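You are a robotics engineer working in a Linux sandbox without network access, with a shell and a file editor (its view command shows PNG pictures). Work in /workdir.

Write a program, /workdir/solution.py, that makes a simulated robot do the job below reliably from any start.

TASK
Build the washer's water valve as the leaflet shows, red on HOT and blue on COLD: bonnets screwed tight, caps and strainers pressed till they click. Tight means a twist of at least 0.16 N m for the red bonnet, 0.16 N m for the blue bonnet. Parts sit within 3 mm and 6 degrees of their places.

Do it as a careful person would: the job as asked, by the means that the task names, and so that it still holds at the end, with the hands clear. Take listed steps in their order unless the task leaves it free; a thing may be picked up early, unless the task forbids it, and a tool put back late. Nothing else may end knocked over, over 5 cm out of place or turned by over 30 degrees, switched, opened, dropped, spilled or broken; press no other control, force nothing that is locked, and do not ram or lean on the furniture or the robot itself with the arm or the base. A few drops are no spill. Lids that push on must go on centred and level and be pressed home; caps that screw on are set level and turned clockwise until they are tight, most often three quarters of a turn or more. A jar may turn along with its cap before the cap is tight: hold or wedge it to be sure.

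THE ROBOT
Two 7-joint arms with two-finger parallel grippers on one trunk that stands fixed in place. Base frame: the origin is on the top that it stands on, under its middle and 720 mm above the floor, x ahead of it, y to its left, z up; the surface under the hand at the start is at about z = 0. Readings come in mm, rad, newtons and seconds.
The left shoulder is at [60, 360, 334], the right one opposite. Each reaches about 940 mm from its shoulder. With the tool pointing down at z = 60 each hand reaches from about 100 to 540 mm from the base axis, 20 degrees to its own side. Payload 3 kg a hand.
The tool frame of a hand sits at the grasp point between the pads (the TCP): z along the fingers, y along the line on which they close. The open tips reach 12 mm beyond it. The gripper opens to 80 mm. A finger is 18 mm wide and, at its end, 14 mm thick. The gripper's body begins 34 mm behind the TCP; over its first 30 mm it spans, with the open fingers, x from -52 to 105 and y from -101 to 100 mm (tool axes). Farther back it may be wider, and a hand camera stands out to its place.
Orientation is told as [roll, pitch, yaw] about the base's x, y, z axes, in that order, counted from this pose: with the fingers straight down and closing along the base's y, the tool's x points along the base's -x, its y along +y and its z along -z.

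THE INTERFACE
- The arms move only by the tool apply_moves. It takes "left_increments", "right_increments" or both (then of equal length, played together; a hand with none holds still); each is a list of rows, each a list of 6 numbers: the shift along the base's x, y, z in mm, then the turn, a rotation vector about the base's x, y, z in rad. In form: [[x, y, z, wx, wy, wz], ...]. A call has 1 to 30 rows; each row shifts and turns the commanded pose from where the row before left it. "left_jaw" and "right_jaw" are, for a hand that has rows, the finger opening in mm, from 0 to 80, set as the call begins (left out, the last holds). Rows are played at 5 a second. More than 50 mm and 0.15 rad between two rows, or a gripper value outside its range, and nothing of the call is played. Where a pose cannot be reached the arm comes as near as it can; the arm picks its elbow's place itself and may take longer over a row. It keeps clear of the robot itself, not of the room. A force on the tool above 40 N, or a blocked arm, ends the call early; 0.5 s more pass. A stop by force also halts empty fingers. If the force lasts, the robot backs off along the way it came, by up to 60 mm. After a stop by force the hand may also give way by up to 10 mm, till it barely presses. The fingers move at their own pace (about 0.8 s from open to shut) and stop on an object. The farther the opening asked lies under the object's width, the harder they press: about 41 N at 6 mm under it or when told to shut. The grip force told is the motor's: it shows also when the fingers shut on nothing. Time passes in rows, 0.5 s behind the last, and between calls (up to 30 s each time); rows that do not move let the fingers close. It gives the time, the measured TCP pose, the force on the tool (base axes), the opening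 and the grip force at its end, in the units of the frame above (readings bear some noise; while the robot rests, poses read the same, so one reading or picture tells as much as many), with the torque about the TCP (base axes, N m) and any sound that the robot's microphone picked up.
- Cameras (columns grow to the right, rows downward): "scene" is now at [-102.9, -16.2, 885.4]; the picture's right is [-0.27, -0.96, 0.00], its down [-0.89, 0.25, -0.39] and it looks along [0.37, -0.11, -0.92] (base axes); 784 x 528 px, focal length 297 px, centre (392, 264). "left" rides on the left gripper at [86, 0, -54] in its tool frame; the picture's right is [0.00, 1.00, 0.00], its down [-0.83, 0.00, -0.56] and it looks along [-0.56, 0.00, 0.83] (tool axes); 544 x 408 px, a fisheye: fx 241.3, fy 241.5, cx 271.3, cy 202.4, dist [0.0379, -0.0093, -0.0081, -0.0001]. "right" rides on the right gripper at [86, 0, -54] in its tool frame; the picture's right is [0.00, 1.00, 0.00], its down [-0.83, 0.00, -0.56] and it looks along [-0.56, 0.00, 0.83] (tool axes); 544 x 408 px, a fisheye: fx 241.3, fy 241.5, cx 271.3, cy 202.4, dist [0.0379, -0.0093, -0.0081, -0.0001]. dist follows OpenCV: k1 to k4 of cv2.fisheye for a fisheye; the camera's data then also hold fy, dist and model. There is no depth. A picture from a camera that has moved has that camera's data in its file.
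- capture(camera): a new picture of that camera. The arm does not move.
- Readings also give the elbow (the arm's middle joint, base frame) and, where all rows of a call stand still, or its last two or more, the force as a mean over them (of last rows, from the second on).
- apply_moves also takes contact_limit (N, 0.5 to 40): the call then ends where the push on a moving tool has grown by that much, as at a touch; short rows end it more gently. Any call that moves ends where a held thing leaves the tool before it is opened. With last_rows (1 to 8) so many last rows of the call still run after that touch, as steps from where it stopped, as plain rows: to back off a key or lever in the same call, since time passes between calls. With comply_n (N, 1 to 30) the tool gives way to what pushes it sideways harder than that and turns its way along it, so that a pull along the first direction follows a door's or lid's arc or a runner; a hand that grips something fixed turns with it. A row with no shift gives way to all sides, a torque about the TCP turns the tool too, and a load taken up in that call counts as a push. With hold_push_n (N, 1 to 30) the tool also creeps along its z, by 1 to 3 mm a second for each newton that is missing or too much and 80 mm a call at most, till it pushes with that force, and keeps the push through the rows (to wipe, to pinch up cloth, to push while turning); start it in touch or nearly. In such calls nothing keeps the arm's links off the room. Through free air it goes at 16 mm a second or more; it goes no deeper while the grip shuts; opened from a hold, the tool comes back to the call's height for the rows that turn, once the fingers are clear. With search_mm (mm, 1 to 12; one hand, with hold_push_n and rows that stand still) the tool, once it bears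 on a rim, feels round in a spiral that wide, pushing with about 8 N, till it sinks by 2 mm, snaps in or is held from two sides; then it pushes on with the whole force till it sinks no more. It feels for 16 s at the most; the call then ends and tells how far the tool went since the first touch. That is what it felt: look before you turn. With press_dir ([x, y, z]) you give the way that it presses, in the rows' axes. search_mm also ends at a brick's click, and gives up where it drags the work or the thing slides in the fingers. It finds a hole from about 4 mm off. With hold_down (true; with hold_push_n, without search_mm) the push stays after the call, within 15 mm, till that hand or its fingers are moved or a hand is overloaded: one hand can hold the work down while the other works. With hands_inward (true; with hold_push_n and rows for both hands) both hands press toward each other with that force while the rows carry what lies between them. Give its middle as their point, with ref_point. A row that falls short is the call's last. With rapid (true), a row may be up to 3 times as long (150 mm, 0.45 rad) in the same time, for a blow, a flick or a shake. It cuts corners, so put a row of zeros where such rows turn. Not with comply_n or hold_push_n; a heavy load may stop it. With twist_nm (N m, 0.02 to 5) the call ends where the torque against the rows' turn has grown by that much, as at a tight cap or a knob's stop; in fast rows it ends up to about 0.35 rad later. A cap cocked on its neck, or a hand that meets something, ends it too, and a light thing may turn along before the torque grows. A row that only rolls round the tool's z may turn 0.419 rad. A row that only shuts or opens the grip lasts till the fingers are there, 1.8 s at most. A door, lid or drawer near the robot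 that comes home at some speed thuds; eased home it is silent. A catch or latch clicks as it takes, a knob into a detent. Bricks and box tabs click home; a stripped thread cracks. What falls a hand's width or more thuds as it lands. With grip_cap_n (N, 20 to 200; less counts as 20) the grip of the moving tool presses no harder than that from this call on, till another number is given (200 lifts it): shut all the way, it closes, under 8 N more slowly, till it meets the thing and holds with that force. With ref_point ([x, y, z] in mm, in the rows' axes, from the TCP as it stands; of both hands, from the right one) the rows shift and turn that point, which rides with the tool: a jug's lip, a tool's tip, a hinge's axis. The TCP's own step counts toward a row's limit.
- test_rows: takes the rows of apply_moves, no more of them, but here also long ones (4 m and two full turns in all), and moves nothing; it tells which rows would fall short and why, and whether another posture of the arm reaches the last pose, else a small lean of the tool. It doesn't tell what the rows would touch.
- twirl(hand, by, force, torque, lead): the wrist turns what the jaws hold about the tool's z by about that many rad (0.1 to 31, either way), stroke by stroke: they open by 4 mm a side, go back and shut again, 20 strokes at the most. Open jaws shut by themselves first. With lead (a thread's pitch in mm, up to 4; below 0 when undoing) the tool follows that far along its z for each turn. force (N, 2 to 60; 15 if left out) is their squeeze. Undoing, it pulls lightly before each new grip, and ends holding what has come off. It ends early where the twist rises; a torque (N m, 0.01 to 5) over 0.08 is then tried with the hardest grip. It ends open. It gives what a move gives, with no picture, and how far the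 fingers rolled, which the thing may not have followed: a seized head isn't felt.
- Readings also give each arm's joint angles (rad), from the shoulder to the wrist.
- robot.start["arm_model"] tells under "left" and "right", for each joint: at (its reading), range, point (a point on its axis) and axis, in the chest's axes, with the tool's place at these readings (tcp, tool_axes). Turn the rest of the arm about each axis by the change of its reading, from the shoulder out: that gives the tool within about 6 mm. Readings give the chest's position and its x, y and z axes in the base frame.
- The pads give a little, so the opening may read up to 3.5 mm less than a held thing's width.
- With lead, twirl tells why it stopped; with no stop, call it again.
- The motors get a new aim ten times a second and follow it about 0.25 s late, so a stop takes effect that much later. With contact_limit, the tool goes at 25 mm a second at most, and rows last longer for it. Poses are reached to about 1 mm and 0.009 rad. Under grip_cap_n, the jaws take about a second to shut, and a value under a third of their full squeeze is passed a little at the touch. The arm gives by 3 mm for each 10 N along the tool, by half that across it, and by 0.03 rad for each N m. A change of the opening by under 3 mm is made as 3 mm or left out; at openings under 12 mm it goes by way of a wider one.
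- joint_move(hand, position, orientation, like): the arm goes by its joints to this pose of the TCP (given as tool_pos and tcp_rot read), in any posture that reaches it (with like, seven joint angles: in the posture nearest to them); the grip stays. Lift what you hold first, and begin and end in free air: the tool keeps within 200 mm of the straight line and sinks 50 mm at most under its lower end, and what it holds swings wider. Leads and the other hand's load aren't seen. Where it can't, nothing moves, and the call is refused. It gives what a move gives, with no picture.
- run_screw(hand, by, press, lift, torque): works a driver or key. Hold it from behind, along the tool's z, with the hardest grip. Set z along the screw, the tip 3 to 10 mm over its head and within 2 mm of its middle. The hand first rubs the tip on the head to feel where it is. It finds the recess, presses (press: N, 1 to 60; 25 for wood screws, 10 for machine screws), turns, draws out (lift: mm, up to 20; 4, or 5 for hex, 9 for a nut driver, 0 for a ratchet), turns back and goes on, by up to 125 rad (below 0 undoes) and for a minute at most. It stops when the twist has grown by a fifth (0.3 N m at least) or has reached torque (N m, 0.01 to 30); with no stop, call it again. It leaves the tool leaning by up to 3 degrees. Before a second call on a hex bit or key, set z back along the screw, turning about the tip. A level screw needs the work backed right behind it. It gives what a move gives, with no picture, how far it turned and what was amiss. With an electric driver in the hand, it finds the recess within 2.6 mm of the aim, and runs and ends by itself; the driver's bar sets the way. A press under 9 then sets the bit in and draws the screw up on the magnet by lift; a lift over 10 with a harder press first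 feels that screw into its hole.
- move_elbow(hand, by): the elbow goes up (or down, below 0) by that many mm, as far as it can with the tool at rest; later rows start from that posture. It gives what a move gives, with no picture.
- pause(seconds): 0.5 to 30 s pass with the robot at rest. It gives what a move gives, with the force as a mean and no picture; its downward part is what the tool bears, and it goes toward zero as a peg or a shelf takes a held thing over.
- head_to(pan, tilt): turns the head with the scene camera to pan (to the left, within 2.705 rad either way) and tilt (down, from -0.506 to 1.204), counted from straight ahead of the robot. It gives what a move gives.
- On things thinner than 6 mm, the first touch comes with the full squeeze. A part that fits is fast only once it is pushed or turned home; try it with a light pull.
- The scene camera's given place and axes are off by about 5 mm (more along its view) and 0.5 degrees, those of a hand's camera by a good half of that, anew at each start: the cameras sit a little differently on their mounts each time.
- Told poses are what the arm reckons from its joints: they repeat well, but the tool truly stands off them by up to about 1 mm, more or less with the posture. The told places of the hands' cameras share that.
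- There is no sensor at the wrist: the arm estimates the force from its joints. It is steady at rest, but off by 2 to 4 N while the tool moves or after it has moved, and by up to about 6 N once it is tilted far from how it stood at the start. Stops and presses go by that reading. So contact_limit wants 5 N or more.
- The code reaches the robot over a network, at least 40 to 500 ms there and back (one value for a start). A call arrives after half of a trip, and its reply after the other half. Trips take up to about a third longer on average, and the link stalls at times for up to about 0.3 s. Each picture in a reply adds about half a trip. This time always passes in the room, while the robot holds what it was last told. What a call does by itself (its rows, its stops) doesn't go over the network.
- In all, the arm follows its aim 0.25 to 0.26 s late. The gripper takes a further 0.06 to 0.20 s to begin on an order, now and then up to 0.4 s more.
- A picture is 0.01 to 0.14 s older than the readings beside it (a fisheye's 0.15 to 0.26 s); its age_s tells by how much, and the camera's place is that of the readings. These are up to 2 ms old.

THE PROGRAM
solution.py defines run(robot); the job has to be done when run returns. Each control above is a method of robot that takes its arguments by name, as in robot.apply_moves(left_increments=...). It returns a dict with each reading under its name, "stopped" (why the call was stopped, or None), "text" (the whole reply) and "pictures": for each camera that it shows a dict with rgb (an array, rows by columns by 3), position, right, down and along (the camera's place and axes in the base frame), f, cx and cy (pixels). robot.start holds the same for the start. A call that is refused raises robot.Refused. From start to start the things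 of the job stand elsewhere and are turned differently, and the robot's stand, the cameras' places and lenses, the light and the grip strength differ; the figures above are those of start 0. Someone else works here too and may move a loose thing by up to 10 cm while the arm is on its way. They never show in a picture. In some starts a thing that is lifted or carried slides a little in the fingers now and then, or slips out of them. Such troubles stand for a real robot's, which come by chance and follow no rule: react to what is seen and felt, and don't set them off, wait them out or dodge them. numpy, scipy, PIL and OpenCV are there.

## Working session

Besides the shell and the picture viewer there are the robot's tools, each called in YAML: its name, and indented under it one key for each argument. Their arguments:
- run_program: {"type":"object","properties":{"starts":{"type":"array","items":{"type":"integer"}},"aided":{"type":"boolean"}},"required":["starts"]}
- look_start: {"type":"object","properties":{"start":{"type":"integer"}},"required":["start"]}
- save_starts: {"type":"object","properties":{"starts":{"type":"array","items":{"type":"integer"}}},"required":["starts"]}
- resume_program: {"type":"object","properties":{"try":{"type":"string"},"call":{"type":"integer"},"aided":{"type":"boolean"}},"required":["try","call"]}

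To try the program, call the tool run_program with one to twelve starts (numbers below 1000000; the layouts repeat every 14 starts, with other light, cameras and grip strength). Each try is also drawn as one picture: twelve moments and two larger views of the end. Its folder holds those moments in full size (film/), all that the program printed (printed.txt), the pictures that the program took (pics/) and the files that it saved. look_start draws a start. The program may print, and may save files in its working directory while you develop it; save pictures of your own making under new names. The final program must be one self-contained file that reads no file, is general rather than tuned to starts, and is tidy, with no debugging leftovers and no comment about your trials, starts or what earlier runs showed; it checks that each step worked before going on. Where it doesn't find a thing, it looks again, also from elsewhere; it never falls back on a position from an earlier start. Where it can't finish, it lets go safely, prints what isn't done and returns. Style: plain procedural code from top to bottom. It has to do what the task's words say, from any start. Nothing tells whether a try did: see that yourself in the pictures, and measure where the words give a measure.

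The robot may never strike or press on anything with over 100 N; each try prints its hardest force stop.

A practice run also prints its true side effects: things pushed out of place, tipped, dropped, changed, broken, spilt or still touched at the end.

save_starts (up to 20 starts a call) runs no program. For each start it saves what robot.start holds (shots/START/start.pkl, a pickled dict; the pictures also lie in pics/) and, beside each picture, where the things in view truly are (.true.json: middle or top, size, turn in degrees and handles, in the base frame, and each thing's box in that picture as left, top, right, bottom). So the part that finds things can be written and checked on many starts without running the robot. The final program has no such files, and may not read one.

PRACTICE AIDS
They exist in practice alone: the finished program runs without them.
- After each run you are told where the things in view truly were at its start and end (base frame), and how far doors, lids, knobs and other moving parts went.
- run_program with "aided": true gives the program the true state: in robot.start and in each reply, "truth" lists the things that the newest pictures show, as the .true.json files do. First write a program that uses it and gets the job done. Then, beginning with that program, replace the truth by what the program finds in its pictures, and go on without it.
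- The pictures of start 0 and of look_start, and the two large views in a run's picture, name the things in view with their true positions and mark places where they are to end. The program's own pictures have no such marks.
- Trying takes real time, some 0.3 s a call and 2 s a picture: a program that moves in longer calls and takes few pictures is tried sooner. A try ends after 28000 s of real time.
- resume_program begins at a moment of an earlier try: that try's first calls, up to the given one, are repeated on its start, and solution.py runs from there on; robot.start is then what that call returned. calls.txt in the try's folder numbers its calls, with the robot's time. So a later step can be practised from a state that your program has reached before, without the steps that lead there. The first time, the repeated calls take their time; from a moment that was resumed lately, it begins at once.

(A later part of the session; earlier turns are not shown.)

```bash
cd /workdir; cat src/10_head.py src/20_shapes.py src/30_kin.py
```

```text
"""Builds the washer's water valve in the leaflet's order:
diaphragms, bonnets, plungers, coils, caps, strainers.

Lengths are in mm, angles in rad. A pose is a 4 x 4 matrix in the base frame.
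"""
import cv2
import numpy as np
from scipy.spatial.distance import cdist
from scipy.spatial.transform import Rotation

UP = np.array([0.0, 0.0, 1.0])
HANDS = ("left", "right")
S = {}  # all that is known about the robot and the room during a run


class Trouble(Exception):
    """A step did not work."""


# ---------------------------------------------------------------- poses

def pose(position=(0, 0, 0), turn=(0, 0, 0)):
    """The pose with this position and rotation vector."""
    T = np.eye(4)
    T[:3, :3] = cv2.Rodrigues(np.array(turn, float))[0]
    T[:3, 3] = position
    return T


def apply(T, points):
    return np.asarray(points, float) @ T[:3, :3].T + T[:3, 3]


def shifted(T, by):
    return pose(by) @ T


def nudged(T, values):
    """The pose shifted and turned about its own origin, along the base's axes."""
    out = pose(turn=values[3:]) @ T
    out[:3, 3] = T[:3, 3] + values[:3]
    return out


def unit(v):
    return v / np.maximum(np.linalg.norm(v, axis=-1, keepdims=True), 1e-9)


def turn_between(A, B):
    return Rotation.from_matrix(B[:3, :3] @ A[:3, :3].T).as_rotvec()


def tool_pose(position, yaw, lean=0.0):
    """The fingers point down; a positive lean raises the camera's side."""
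    return pose(position, yaw * UP) @ pose(turn=(0, np.pi + lean, 0))


# ---------------------------------------------------------------- shapes

def drum(radius, z0, z1, colour, x=0.0, y=0.0):
    return pose((x, y, (z0 + z1) / 2)), np.array([radius, radius, (z1 - z0) / 2]), True, colour


def block(x0, x1, y0, y1, z0, z1, colour):
    low, high = np.array([x0, y0, z0], float), np.array([x1, y1, z1], float)
    return pose((low + high) / 2), (high - low) / 2, False, colour


def placed(T, shape):
    return [(T @ piece[0],) + piece[1:] for piece in shape]


def grown(shape, by):
    return [(T, half + by, is_round, colour) for T, half, is_round, colour in shape]


# Each part stands on the origin of its own frame; its first piece is its heart. The coil's terminals point along y.
SHAPES = {
    "diaphragm": [drum(12.5, 1.3, 4.7, "black"), drum(9, 0, 1.3, "black"), drum(8.2, 4.7, 6.2, "black"),
                  drum(8.2, 6.2, 7.4, "cream"), drum(3.7, 7.4, 18, "cream")],
    "plunger": [drum(4.8, 1.2, 51, "steel"), drum(4, 0, 52, "steel")],
    "coil": [drum(18, 7, 26.6, "yellow"), drum(18, 0, 7, "black"), drum(18, 26.6, 34, "black"),
             block(-8, 8, 15, 24, 11, 23, "black"), block(-4.4, -3.6, 24, 31, 14, 20, "yellow"),
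             block(3.6, 4.4, 24, 31, 14, 20, "yellow")],
    "strainer": [drum(9.4, 5, 13, "gauze"), drum(8.4, 0, 6, "gauze"), drum(12.5, 13, 15, "white"),
                 drum(4.6, 15, 28, "white")],
    "holder": [block(-55, 55, -20, 20, 0, 22, "wood")],
    "leaflet": [(pose((0, -20.5, 132.5), (1.053, 0, 0)), np.array([210, 152.5, 1]), False, "paper"),
                (pose((0, 75.5, 132.5), (1.724, 0, 0)), np.array([210, 134, 1]), False, "paper"),
                block(-210, 210, -96, 96, 0, 1, "paper")],
}
HOLDER_HOLES = [(-28, 0, 6), (28, 0, 6)]
RESTS = {  # the tilts at which a thing can rest on the table
    "diaphragm": (0, 2.2), "bonnet": (0, 1.87), "plunger": (0, np.pi / 2), "coil": (0, np.pi / 2),
    "cap": (0, np.pi / 2, np.pi), "strainer": (0, 1.27, 2.16, np.pi), "holder": (0,), "valve": (0,), "leaflet": (0,)}

# The valve's frame lies on the table midway between the seats, with y toward the outlet.
SEAT_X = {"red": -40.0, "blue": 40.0}
INLET_Y = -56.0
SHAPES["valve"] = [block(-85, 85, -85, 35, 0, 3, "plate"),
                   block(-22, 22, -11, 11, 12, 35, "cream"), block(-7, 7, 0, 57, 17, 31, "cream")]
for _colour, _x in SEAT_X.items():
    SHAPES[_colour + " bonnet"] = [drum(21.2, 1, 16, _colour), drum(20, 0, 17, _colour),
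                                   drum(7.5, 17, 59.9, "steel or gauze or " + _colour), drum(5.2, 59.9, 60, "black")]
    SHAPES[_colour + " cap"] = [drum(12.7, 0, 23.5, _colour), drum(11.2, 23.5, 26, _colour)]
    SHAPES["valve"] += [
        drum(20, 3, 43.9, "cream", _x), drum(3.75, 43.9, 44, "black", _x),
        block(_x - 10, _x + 10, INLET_Y, 0, 8, 28, "cream"),
        drum(13.7, 3, 40.9, "cream", _x, INLET_Y), drum(10.2, 40.9, 41, "bore", _x, INLET_Y),
        drum(14.3, 24, 28, _colour, _x, INLET_Y),
        block(_x - 18, _x + 18, -83.5, -72.5, 3, 3.1, _colour)]

# The corners of the leaflet, which stands like a tent and whose face leans back along its y.
LEAFLET = np.array([(x, y, z) for x in (-210, 210) for y, z in ((-96, 0), (55, 265), (96, 0))], float)


def family(kind):
    return kind.split()[-1]


def shape_of(thing):
    return placed(thing["pose"], SHAPES[thing["kind"]])


def shapes_of(things):
    return [piece for thing in things for piece in shape_of(thing)]


def tilt_of(T):
    return np.arccos(np.clip(T[2, 2], -1, 1))


def is_upright(thing):
    return tilt_of(thing["pose"]) < 0.4


def is_lying(thing):
    return 0.4 <= tilt_of(thing["pose"]) < 2.8


def has_heading(thing):
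    return is_lying(thing) or thing["kind"] in ("coil", "holder", "valve", "leaflet")


def reach_along(shape, direction):
    """How far a shape reaches in a direction."""
    ends = []
    for T, half, is_round, _ in shape:
        x, y, z = np.abs(direction @ T[:3, :3]) * half
        ends.append(T[:3, 3] @ direction + z + (np.hypot(x, y) if is_round else x + y))
    return max(ends)


def middle_height(kind):
    return reach_along(SHAPES[kind], UP) / 2


def middle_of(thing):
    return apply(thing["pose"], middle_height(thing["kind"]) * UP)


def heart_of(thing):
    return apply(thing["pose"], SHAPES[thing["kind"]][0][0][:3, 3])


def end_for_end(thing):
    return thing["pose"] @ pose(2 * middle_height(thing["kind"]) * UP, (0, np.pi, 0))


def attitudes(kind):
    """The ways in which a thing can stand or lie, the rare ones after a fall; a coil rolls onto its terminals."""
    return [pose(turn=(0, tilt, 0)) @ pose(turn=-0.49 * UP * (kind == "coil" and tilt > 0))
            for tilt in RESTS[family(kind)][:4 if kind == "strainer" and kind in S["fell"] else 2]]


def settled(kind, T):
    """The attitude that a part takes when it is let go in a pose."""
    fall = min((rest - tilt_of(T) for rest in RESTS[family(kind)]), key=abs)
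    return pose(turn=fall * unit(np.cross(UP, T[:3, 2]))) @ T


def rest_pose(kind, spot, yaw, attitude):
    """The pose of a thing that touches the table with its middle over the spot, in an attitude turned by yaw."""
    T = pose(spot, yaw * UP) @ shifted(attitude, -attitude[:3, 3]) @ pose(-middle_height(kind) * UP)
    return shifted(T, reach_along(placed(T, SHAPES[kind]), -UP) * UP)


# ---------------------------------------------------------------- the arms' kinematics

SIDE = {"left": 1, "right": -1}
LINKS = [(0, 334, 0), (0, 0, -1), (0, 316, 1), (82.5, 0, 1), (-82.5, 384, -1), (0, 0, 1), (88, 0, 1)]
TOOL_LENGTH = 207.0
JOINT_ZERO = np.array([0, 0, 0, 0, 0, np.pi, 0])
JOINT_LOW = np.array([-2.862, -1.43, -2.862, 0.105, -2.862, -0.576, -3.648])
JOINT_HIGH = np.array([2.862, 1.728, 2.862, 3.037, 2.862, 3.124, 2.077])


def other(hand):
    return "left" if hand == "right" else "right"


def joint_signs(hand):
    s = -SIDE[hand]
    return np.array([s, 1, s, -1, s, -1, s])


def link_poses(hand, joints):
    """For each row of joint angles: the poses of the base, the seven links and the tool."""
    angles = np.atleast_2d(joints) * joint_signs(hand) + JOINT_ZERO
    out = np.empty((len(angles), 9, 4, 4))
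    out[:, 0] = pose((60, 360 * SIDE[hand], 0))
    for k, (a, d, twist) in enumerate(LINKS):
        spin = np.tile(np.eye(4), (len(angles), 1, 1))
        spin[:, 0, 0] = spin[:, 1, 1] = np.cos(angles[:, k])
        spin[:, 1, 0] = np.sin(angles[:, k])
        spin[:, 0, 1] = -spin[:, 1, 0]
        spin[:, 2, 3] = d
        out[:, k + 1] = out[:, k] @ pose((a, 0, 0), (twist * np.pi / 2, 0, 0)) @ spin
    out[:, 8] = out[:, 7] @ pose((0, 0, TOOL_LENGTH), np.pi * UP)
    return out


def postures(hand, T, step=0.06):
    """The joint angles that put the tool at T, over the whole range of the last joint."""
    signs = joint_signs(hand)
    t7 = np.arange(JOINT_LOW[6], JOINT_HIGH[6], step) * signs[6]
    x6 = np.sin(t7)[:, None] * T[:3, 1] - np.cos(t7)[:, None] * T[:3, 0]
    y6 = -T[:3, 2]
    z6 = np.cross(x6, y6)
    wrist = T[:3, 3] + TOOL_LENGTH * y6 - 88 * x6 - (60, 360 * SIDE[hand], 334)
    upper, lower = np.hypot(316, 82.5), np.hypot(384, 82.5)
    found = []
    with np.errstate(invalid="ignore", divide="ignore"):
        bend = np.arccos((upper ** 2 + lower ** 2 - (wrist ** 2).sum(1)) / (2 * upper * lower))
        t4 = np.arctan2(316, 82.5) + np.arctan2(384, 82.5) + bend - 2 * np.pi
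        c4, s4 = np.cos(t4)[:, None], np.sin(t4)[:, None]
        along, across = 384 + 316 * c4 - 82.5 * s4, 316 * s4 + 82.5 * c4 - 82.5
        wx, wy = (wrist * x6).sum(1), wrist @ y6
        rise = np.arcsin(along[:, 0] / np.hypot(wx, wy))
        for t6 in (rise - np.arctan2(wy, wx), np.pi - rise - np.arctan2(wy, wx)):
            c6, s6 = np.cos(t6)[:, None], np.sin(t6)[:, None]
            x5, z5 = c6 * x6 - s6 * y6, s6 * x6 + c6 * y6
            x4 = (wrist - along * z5) / across
            t5 = np.arctan2((x4 * z6).sum(1), (x4 * x5).sum(1))
            x3, y3, z3 = c4 * x4 - s4 * z5, np.cross(z5, x4), s4 * x4 + c4 * z5
            for flip in (1, -1):
                t1, t2 = np.arctan2(flip * z3[:, 1], flip * z3[:, 0]), flip * np.arccos(z3[:, 2])
                z2 = np.stack([-np.sin(t1), np.cos(t1), 0 * t1], 1)
                t3 = np.arctan2((z2 * x3).sum(1), (z2 * y3).sum(1))
                q = (np.stack([t1, t2, t3, t4, t5, t6, t7], 1) - JOINT_ZERO) * signs
                q = (q - JOINT_LOW) % (2 * np.pi) + JOINT_LOW
                found.append(q[(q < JOINT_HIGH).all(1)])
    return np.concatenate(found)


def joint_room(joints):
    """How far each posture is from the nearest end of a joint."""
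    return np.minimum(joints - JOINT_LOW, JOINT_HIGH - joints).min(-1)


def follow(hand, joints, goal, steps):
    """The postures that straight rows to the pose goal lead through, from each given posture."""
    q = np.atleast_2d(joints)
    way = []
    for k in list(range(steps, 0, -1)) + [1]:
        F = link_poses(hand, q)
        tool, axes = F[:, 8], F[:, 1:8, :3, 2] * joint_signs(hand)[:, None]
        levers = np.cross(axes, tool[:, None, :3, 3] - F[:, 1:8, :3, 3]) / 1000
        J = np.concatenate([levers, axes], 2)
        turn = Rotation.from_matrix(goal[:3, :3] @ tool[:, :3, :3].transpose(0, 2, 1)).as_rotvec()
        error = np.concatenate([(goal[:3, 3] - tool[:, :3, 3]) / 1000, turn], 1) / k
        gram = J.transpose(0, 2, 1) @ J + 1e-5 * np.eye(6)
        q = q + (J @ np.linalg.solve(gram, error[..., None]))[..., 0]
        way.append(q)
    return np.stack(way, 1)


# ---------------------------------------------------------------- the robot's bulk, as balls

ARM_BALLS = np.array([  # link, centre in the link's frame, radius
    (0, 0, 0, 30, 80), (0, 0, 0, 100, 68), (0, -85, 30, 25, 70), (0, -85, -30, 25, 70),
    (1, 0, 0, -170, 60), (1, 0, -15, -115, 60), (1, 0, -45, -60, 58), (1, 0, -30, 0, 62), (1, 0, -75, 0, 58),
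    (2, 0, 0, 30, 62), (2, 0, 0, 75, 58), (2, 0, -60, 45, 58), (2, 0, -120, 15, 60), (2, 0, -170, 0, 60),
    (3, 0, 0, -105, 60), (3, 25, 10, -60, 60), (3, 55, 35, -30, 55), (3, 82, 60, 0, 55), (3, 82, 20, 0, 58),
    (4, 0, 0, 20, 58), (4, 0, 0, 60, 55), (4, -30, 30, 35, 55), (4, -60, 60, 10, 60), (4, -82, 100, 0, 60),
    (5, 0, 0, -225, 60), (5, 0, 30, -185, 58), (5, 0, 65, -140, 40), (5, 0, 80, -95, 38),
    (5, 0, 85, -55, 42), (5, 0, 80, 0, 52), (5, 0, 45, 0, 52),
    (6, 0, 0, 10, 53), (6, 45, 0, 10, 52), (6, 88, 38, 0, 48), (6, 88, -10, 0, 52),
    (7, 0, 0, 72, 50), (7, 0, 58, 82, 30), (7, 0, -58, 82, 30), (7, 0, 88, 90, 15), (7, 0, -88, 90, 15)], float)
HAND_BALLS = np.array(  # in the tool's frame: the palm, the box behind it, the camera and its stalk
    [(x, y, -44, 11) for x in (-11, 11) for y in np.linspace(-91, 91, 15)]
    + [(0, y, z, r) for z, r in ((-62, 25), (-84, 27)) for y in np.linspace(-78, 78, 8)]
    + [(x, y, z, 10) for x in (-30, -45) for y in (-11, 11) for z in (-52, -72)]
    + [(95, -5, -65, 20), (95, 5, -65, 20), (72, 0, -75, 10), (56, 0, -82, 10), (38, 0, -89, 12)], float)
POST_BALLS = np.array(
    [(0, 0, 20, 52), (0, 0, 60, 42)] + [(x, y, 92, 22) for x in (-70, -40, -10, 20, 48) for y in (-14, 14)]
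    + [(13 - 0.22 * z, 0, z, 22) for z in range(120, 760, 22)] + [(-120, 0, 900, 120)], float)

BASE_BALLS = np.array(  # the room round an arm's base that the robot keeps both hands out of
    [(60, 0, 25, 98), (60, 0, 70, 98), (60, 0, 112, 96), (-20, 0, 30, 98)]
    + [(60, 0, z, 70) for z in (170, 220, 270, 330)], float)


def base_balls(hand):
    return BASE_BALLS + (0, 360 * SIDE[hand], 0, 0)


def hand_balls(jaw):
    finger = [(x, jaw / 2 + y, z, r) for x, y, z, r in
              ((-3, 7, 5, 7), (3, 7, 5, 7), (-3, 8, -4, 8), (3, 8, -4, 8), (0, 13, -15, 12), (0, 15, -26, 13))]
    return np.concatenate([HAND_BALLS, finger, np.array(finger) * (1, -1, 1, 1)])


def carried(poses, balls):
    """The balls, given in a frame, for each of that frame's poses."""
    centres = balls[:, :3] @ poses[:, :3, :3].transpose(0, 2, 1) + poses[:, None, :3, 3]
    return np.concatenate([centres, np.broadcast_to(balls[:, 3:], centres.shape[:2] + (1,))], 2)


def arm_balls(hand, frames):
    """The left arm is the mirror image of the right one."""
    balls = []
    for k in range(8):
        link = ARM_BALLS[ARM_BALLS[:, 0] == k, 1:]
        link[:, 2 if k in (2, 4, 6) else 1] *= -SIDE[hand]
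        balls.append(carried(frames[:, k], link))
    return np.concatenate(balls, 1)


def robot_balls(hand, joints, jaw):
    """For each posture: the balls of an arm and its hand."""
    frames = link_poses(hand, joints)
    return np.concatenate([arm_balls(hand, frames), carried(frames[:, 8], hand_balls(jaw))], 1)
```

```bash
cd /workdir; cat src/80_handle.py src/85_fit.py src/90_run.py
```

```text
# ---------------------------------------------------------------- taking parts and setting them down

def forget(thing):
    S["loose"] = [t for t in S["loose"] if t is not thing]


def has_room(around, tool, jaw):
    """Whether the hand can still come straight down to a pose, now that the things around it are seen afresh."""
    balls = carried(np.array([shifted(tool, z * UP) for z in (0, 20, 40)]), hand_balls(jaw))
    return shape_gap(balls, around["shape"]).min() > 0.5


def lower(hand, tool, beyond):
    """Goes gently down till the hand touches something, or is that far under a pose; gives the height left."""
    way = S["tool"][hand][2, 3] - tool[2, 3] + beyond
    if way > 0.5:
        slide(hand, shifted(aim_of(hand), -way * UP), step=2.5, contact_limit=6)
    return S["tool"][hand][2, 3] - tool[2, 3]


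def is_hollow(view, cap):
    """Whether a standing cap shows its dark bore."""
    top = middle_of(cap) + middle_height(cap["kind"]) * UP
    bore, rim = (sample(view["colour"][..., 0], project(view, ring_edge(*top, r)[:, :3])).mean() for r in (4, 10.4))
    return bore < rim - 0.3


def look_closely(hand, thing):
    """A part as the hand's camera shows it now, or None; its former pose is tried along with the fresh sighting."""
    view, seen = look_around(hand)
    kind = thing["kind"]
    rivals = [new for new in seen if new["kind"] == kind and apart(new, thing) < 45]
    if kind != "plunger":
        clear = loose_pixels(view)
        more = [polished(view, clear, thing, 42)]
        if kind in S["fell"]:
            more += guesses(view, clear, heart_of(thing), [kind], 42) + [match_at(view, clear, thing, 8)]
        rivals += filter(is_plain, more)
    others = S["fixed"] + S["loose"]
    weight = 4 if kind == "strainer" else 1  # gauze looks much like the table, so its edges count for more
    now = max((sharpened(view, rival, others) for rival in rivals), default=None,
              key=lambda fit: fit["share"] ** weight * fit["gain"])
    if now is None and kind == "plunger":  # its steel may mirror the table, and show by its edges alone
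        now = next((t for t in [sharpened(view, thing, others)] if t["share"] > 0.6), None)
    forget(thing)
    if now is None:
        S["lost at"] = middle_of(thing)
        return None
    if family(kind) == "cap" and not is_lying(now) and is_hollow(view, now) == is_upright(now):
        now["pose"] = end_for_end(now)
    axis = now["pose"][:3, 2]
    if kind != "coil" and axis @ thing["pose"][:3, 2] > 0.9:  # a round part is taken to have kept its spin
        now["pose"] = now["pose"] @ pose(turn=(turn_between(now["pose"], thing["pose"]) @ axis) * UP)
    S["loose"] = [old for old in S["loose"] if not is_same(old, now)] + [now]
    return now


def grip(hand, thing, tool):
    """Comes straight down on a part and shuts the fingers on it."""
    kind, in_hand = thing["kind"], np.linalg.inv(tool) @ thing["pose"]
    jaw = opening(kind, in_hand)
    narrowest, widest = (3, jaw - 6) if is_askew(in_hand) else (jaw - 27, jaw - 14)
    set_jaw(hand, jaw)
    slide(hand, shifted(tool, 45 * UP))
    slide(hand, tool, contact_limit=8)
    arrived = miss(hand, tool) < 3
    if arrived:
        set_jaw(hand, 0)
    if not narrowest < S["jaw"][hand] < widest:
        set_jaw(hand, jaw)
        S["barred"].append((hand, tool))
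        S["lost at"] = middle_of(thing)
        raise Trouble(f"the fingers do not feel the {kind} where it was seen" if arrived
                      else f"the hand is stopped on its way down to the {kind}")
    forget(thing)
    S["held"] = {"kind": kind, "pose": in_hand, "attitude": settled(kind, thing["pose"])}


def pick(hand, thing, tool, posture):
    """Looks at a part from above, grips it and lifts it; tells False if things no longer stand as planned."""
    now = look_closely(hand, thing) if approach(hand, tool, posture) else None
    if now is None or apart(now, thing) > 14 or np.linalg.norm(turn_between(thing["pose"], now["pose"])) > 0.3:
        return False
    in_hand = np.linalg.inv(tool) @ thing["pose"]
    tool = now["pose"] @ np.linalg.inv(in_hand)
    if not has_room(surroundings(hand, [now]), tool, opening(now["kind"], in_hand)):
        return False
    grip(hand, now, tool)
    rise(hand)
    return True


def swung(view, tool, thing):
    """A held part as it is, or swung between the pads and slid along itself if that fits the picture clearly better."""
    patch, pivot = backdrop(view, apply(tool, (10, 0, 10)), 80), tool @ pose((0, 0, 3))
    own = np.linalg.inv(pivot) @ thing["pose"]
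    poses = [pivot @ pose((0, 0, drop), (0, turn, 0)) @ own @ pose(-slip * UP)
             for turn in np.linspace(-2, 2, 33) for drop in (0, 5) for slip in (0, 7, 14)]
    poses.sort(key=lambda T: -evidence(patch, dict(thing, pose=T)).sum())
    rival = best_fit(view, dict(thing, pose=poses[0]), poses[:10], [2, 0.6, 2, 0.005, 0.08, 1e-3], tool)
    old, new = evidence(patch, thing), evidence(patch, rival)
    lead = rival["share"] - thing["share"] + (new.sum() - old.sum()) / (np.abs(new).sum() + 1)
    return rival if lead > 0.35 else thing


def measure_hold(hand, view):
    """Brings the held part's pose in the hand up to date; tells False if it has not just slid, but swung round."""
    check_hold(hand)
    tool, held = S["tool"][hand], S["held"]
    before = dict(held, pose=tool @ held["pose"])
    starts = [shifted(before["pose"], -drop * UP) for drop in np.arange(0, 10, 1.5)]
    after = best_fit(view, before, starts, [0.5, 0.6, 1, 0.005, 0.02, 1e-3], tool)
    if after["share"] < 0.5:
        after = swung(view, tool, after)
    held["pose"] = np.linalg.inv(tool) @ after["pose"]
    steady = np.linalg.norm(turn_between(before["pose"], after["pose"])) < 0.15
    if not steady:
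        held["attitude"] = righted(after, tool)
    return steady


def let_go(hand):
    """Opens the fingers, and lifts them clear."""
    check_hold(hand)
    set_jaw(hand, opening(S["held"]["kind"], S["held"]["pose"]))
    S["held"] = None
    rise(hand)
    set_jaw(hand, 80)


def put(hand, attitude):
    """Sets the held part down on a free place of the table.

    A touch too high up is first taken for something in the way; the second time the part itself hangs lower."""
    held, kind, highest = S["held"], S["held"]["kind"], 9
    for _ in range(6):
        thing = dict(held, pose=S["tool"][hand] @ held["pose"])
        plan = (best_put(hand, thing, held["pose"], attitude, S["joints"][hand])
                or best_put(hand, thing, held["pose"], attitude, S["joints"][hand], anywhere=True))
        if plan is None:
            break
        tool, posture, after = plan
        place = tool @ held["pose"]
        if not approach(hand, tool, posture):
            continue
        if not measure_hold(hand, look_around(hand)[0]):
            attitude = held["attitude"]
            continue
        tool, around = place @ np.linalg.inv(held["pose"]), surroundings(hand)
        load = carried(tool[None], load_balls(hand))
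        if has_room(around, tool, opening(kind, held["pose"])) and shape_gap(load, around["shape"]) > 5:
            if not slide(hand, shifted(tool, 14 * UP), contact_limit=10)["stopped"]:
                lower(hand, tool, 10)
            if S["tool"][hand][2, 3] - tool[2, 3] < highest:
                let_go(hand)
                S["loose"].append(dict(after, error=12.0, fit=1.0))
                look_around(hand)
                return
            S["barred"].append((hand, tool))
            highest = LIFT
            rise(hand)
    raise Trouble(f"there is no place to set the {kind} down")


def first_step(kind):
    for thing in known(kind):
        step = next_step(thing)
        if step:
            return thing, step
    S["loose"], S["barred"] = [thing for thing in S["loose"] if thing["kind"] != kind], []
    raise Trouble(f"no hand can get at the {kind}")


def fetch(kind):
    """Brings a part into a hand that can fit it, by way of the table and the other hand where needed."""
    for _ in range(14):
        if not known(kind):
            search(kind)
        thing, (hand, tool, posture, attitude) = first_step(kind)
        if pick(hand, thing, tool, posture):
            if attitude is None:
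                return
            put(hand, attitude)
    raise Trouble(f"the {kind} does not come to hand")


# ---------------------------------------------------------------- fitting parts to the valve

TIGHT = 0.22  # N m, with a margin over the 0.16 asked for
PITCH = 2.0


def bring_above(hand, attempt):
    """Carries the held part over its site and looks at both; gives the tool's pose for the part being home."""
    held, valve = S["held"], S["fixed"][0]["pose"]
    for _ in range(4):
        found = ways_home(hand, held["pose"], 3 + attempt)
        if not found:
            break
        _, tool, posture = found[attempt % len(found)]
        if approach(hand, tool, posture):
            place, view = np.linalg.inv(valve) @ tool @ held["pose"], look(hand)
            if measure_hold(hand, view):
                return fit_valve(view, valve) @ place @ np.linalg.inv(held["pose"])
    put(hand, held["attitude"])
    raise Trouble(f"the hand has no room to fit the {held['kind']} as it holds it")


def insert(hand, kind, tool):
    """Lowers the held part till it rests in its site, feeling round where it meets a rim."""
    _, _, _, entry, rest = SITES[family(kind)]
    slide(hand, shifted(tool, (entry + 5) * UP), contact_limit=12)
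    for _ in range(3):
        left = lower(hand, tool, 3)
        check_hold(hand)
        if left < rest + 2.5 or S["clicked"]:
            return
        play(hand, np.zeros((5, 6)), hold_push_n=8, search_mm=4, press_dir=[0, 0, -1])
    raise Trouble(f"the {kind} does not go in")


def press(hand, kind):
    for force in (12, 18, 24, 30):
        if not S["clicked"]:
            play(hand, np.zeros((8, 6)), hold_push_n=force, press_dir=[0, 0, -1])
    if not S["clicked"]:
        raise Trouble(f"the {kind} does not click")


def screw(hand, kind):
    """Turns the bonnet till the twist shows it tight; one that binds early is taken off again."""
    turned = 0.0
    for _ in range(4):
        reply = note(S["robot"].twirl(hand=hand, by=12, force=30, torque=TIGHT, lead=PITCH))
        turned += reply["fingers rolled"]
        if reply["stopped"]:
            break
    if turned > 12 and "twist" in str(reply["stopped"]):
        return
    note(S["robot"].twirl(hand=hand, by=-min(turned + 3, 30), force=40, lead=-PITCH))
    set_jaw(hand, 0)
    raise Trouble(f"the {kind} does not screw down")


def seen_on_site(view):
    """The part in work as a picture shows it on its site, or None."""
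    home = S["home"]
    patch = backdrop(view, heart_of(home))
    heights = range(0, min(SITES[family(home["kind"])][3], 21) + 1, 3)
    _, thing = max(((z, dict(home, pose=shifted(home["pose"], z * UP))) for z in heights),
                   key=lambda guess: evidence(patch, guess[1]).sum() * (1 - 0.02 * guess[0]))
    if home["kind"] == "coil":
        thing = max((dict(home, pose=T) for T in spun(thing["pose"], SPINS)), key=lambda t: evidence(patch, t).sum())
        starts = spun(thing["pose"], np.linspace(-0.21, 0.21, 7))
        thing = best_fit(view, thing, starts, [1, 1, 1, 1e-3, 1e-3, 0.1], thing["pose"], S["fixed"])
    gains = evidence(patch, thing)
    return thing if gains.sum() > -0.15 * np.abs(gains).sum() else None


def look_at_site():
    """Looks at the site of the part in work, for a coil from the terminals' side; gives the part there, or None."""
    kind, T = S["home"]["kind"], S["home"]["pose"]
    tools = [tool for tool in grips_on(S["home"], [0]) if is_in_view(kind, np.linalg.inv(tool) @ T)]
    if go_above(fitters(kind), tools, 40, SITES[family(kind)][2]) is None:
        raise Trouble(f"no hand gets above the place for the {kind}")
    return seen_on_site(look(S["working"]))


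def fit_part(attempt):
    """Takes the held part home, and makes sure of it: by the twist, by the click, or else by a look."""
    hand, kind = S["working"], S["held"]["kind"]
    tool = bring_above(hand, attempt)
    S["clicked"] = False
    insert(hand, kind, tool)
    if family(kind) == "bonnet":
        screw(hand, kind)
    if family(kind) in ("cap", "strainer"):
        press(hand, kind)
    let_go(hand)
    if kind in ("diaphragm", "plunger", "coil"):
        thing = look_at_site()
        if thing is None or abs(turn_between(thing["pose"], S["home"]["pose"])[2]) > 0.055:
            raise Trouble(f"the {kind} does not sit right")


def recover():
    """Lifts the hand clear after a mishap; an empty hand looks around, and takes up a part that lies on the site."""
    hand = S["working"]
    if hand:
        rise(hand)
    if hand is None or S["held"]:
        return
    set_jaw(hand, 80)
    look_around(hand, 300)
    thing = look_at_site()
    if thing:
        kind = thing["kind"]
        tools = [tool for tool in grips_on(thing, [0]) if can_fit(S["working"], np.linalg.inv(tool) @ thing["pose"])]
        tool = go_above([S["working"]], tools or grips_on(thing, [0]), opening(kind, DOWN), LIFT)
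        if tool is None:
            raise Trouble(f"no hand can get at the {kind} on the valve")
        grip(S["working"], thing, tool)
        rise(S["working"])


def install(kind, colour):
    y, z = SITES[family(kind)][:2]
    S["home"] = {"kind": kind, "pose": S["fixed"][0]["pose"] @ pose((SEAT_X[colour], y, z))}
    for attempt in range(10):
        S["can fit"] = {}
        try:
            if attempt:
                recover()
            if S["held"] is None:
                fetch(kind)
            fit_part(attempt)
            S["fixed"].append(S["home"])
            return
        except Trouble as trouble:
            print(f"{trouble}; trying again")
    raise Trouble(f"the {kind} could not be fitted")


# ---------------------------------------------------------------- the job

def withdraw():
    """Puts down what a hand still holds, and takes the arm out of the way."""
    hand, S["barred"] = S["working"], []
    if hand:
        rise(hand)
        if S["held"]:
            put(hand, S["held"]["attitude"])
        set_jaw(hand, 80)
        park()


def run(robot):
    S.clear()
    S.update(robot=robot, joints={}, tool={}, aim={}, jaw={}, mount={}, fixed=[], loose=[], held=None, working=None,
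             clicked=False, ceiling=0.0, barred=[], fell={}, came={hand: [] for hand in HANDS})
    note(robot.start)
    steps = [(f"{colour} {part}" if part in ("bonnet", "cap") else part, colour)
             for part in ("diaphragm", "bonnet", "plunger", "coil", "cap", "strainer") for colour in SEAT_X]
    try:
        survey()
        while steps:
            install(*steps[0])
            steps.pop(0)
        print("The valve is built.")
    except (Trouble, robot.Refused) as trouble:
        print(f"Stopped: {trouble}.")
        print("Not done:", ", ".join(f"{family(kind)} on the {colour} side" for kind, colour in steps))
    try:
        withdraw()
    except (Trouble, robot.Refused) as trouble:
        print(f"The hands are not put away: {trouble}.")
```

```bash
cd /workdir; cat src/*.py > solution.py; python -m py_compile solution.py && echo ok; wc -l solution.py; grep -n -E "open\(|pickle|truth|imwrite|\.save|import " solution.py; grep -n "print(" solution.py
```

```text
ok
1935 solution.py
6:import cv2
7:import numpy as np
8:from scipy.spatial.distance import cdist
9:from scipy.spatial.transform import Rotation
519:        print(reply["stopped"])
1899:            print(f"{trouble}; trying again")
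1928:        print("The valve is built.")
1930:        print(f"Stopped: {trouble}.")
1931:        print("Not done:", ", ".join(f"{family(kind)} on the {colour} side" for kind, colour in steps))
1935:        print(f"The hands are not put away: {trouble}.")
```

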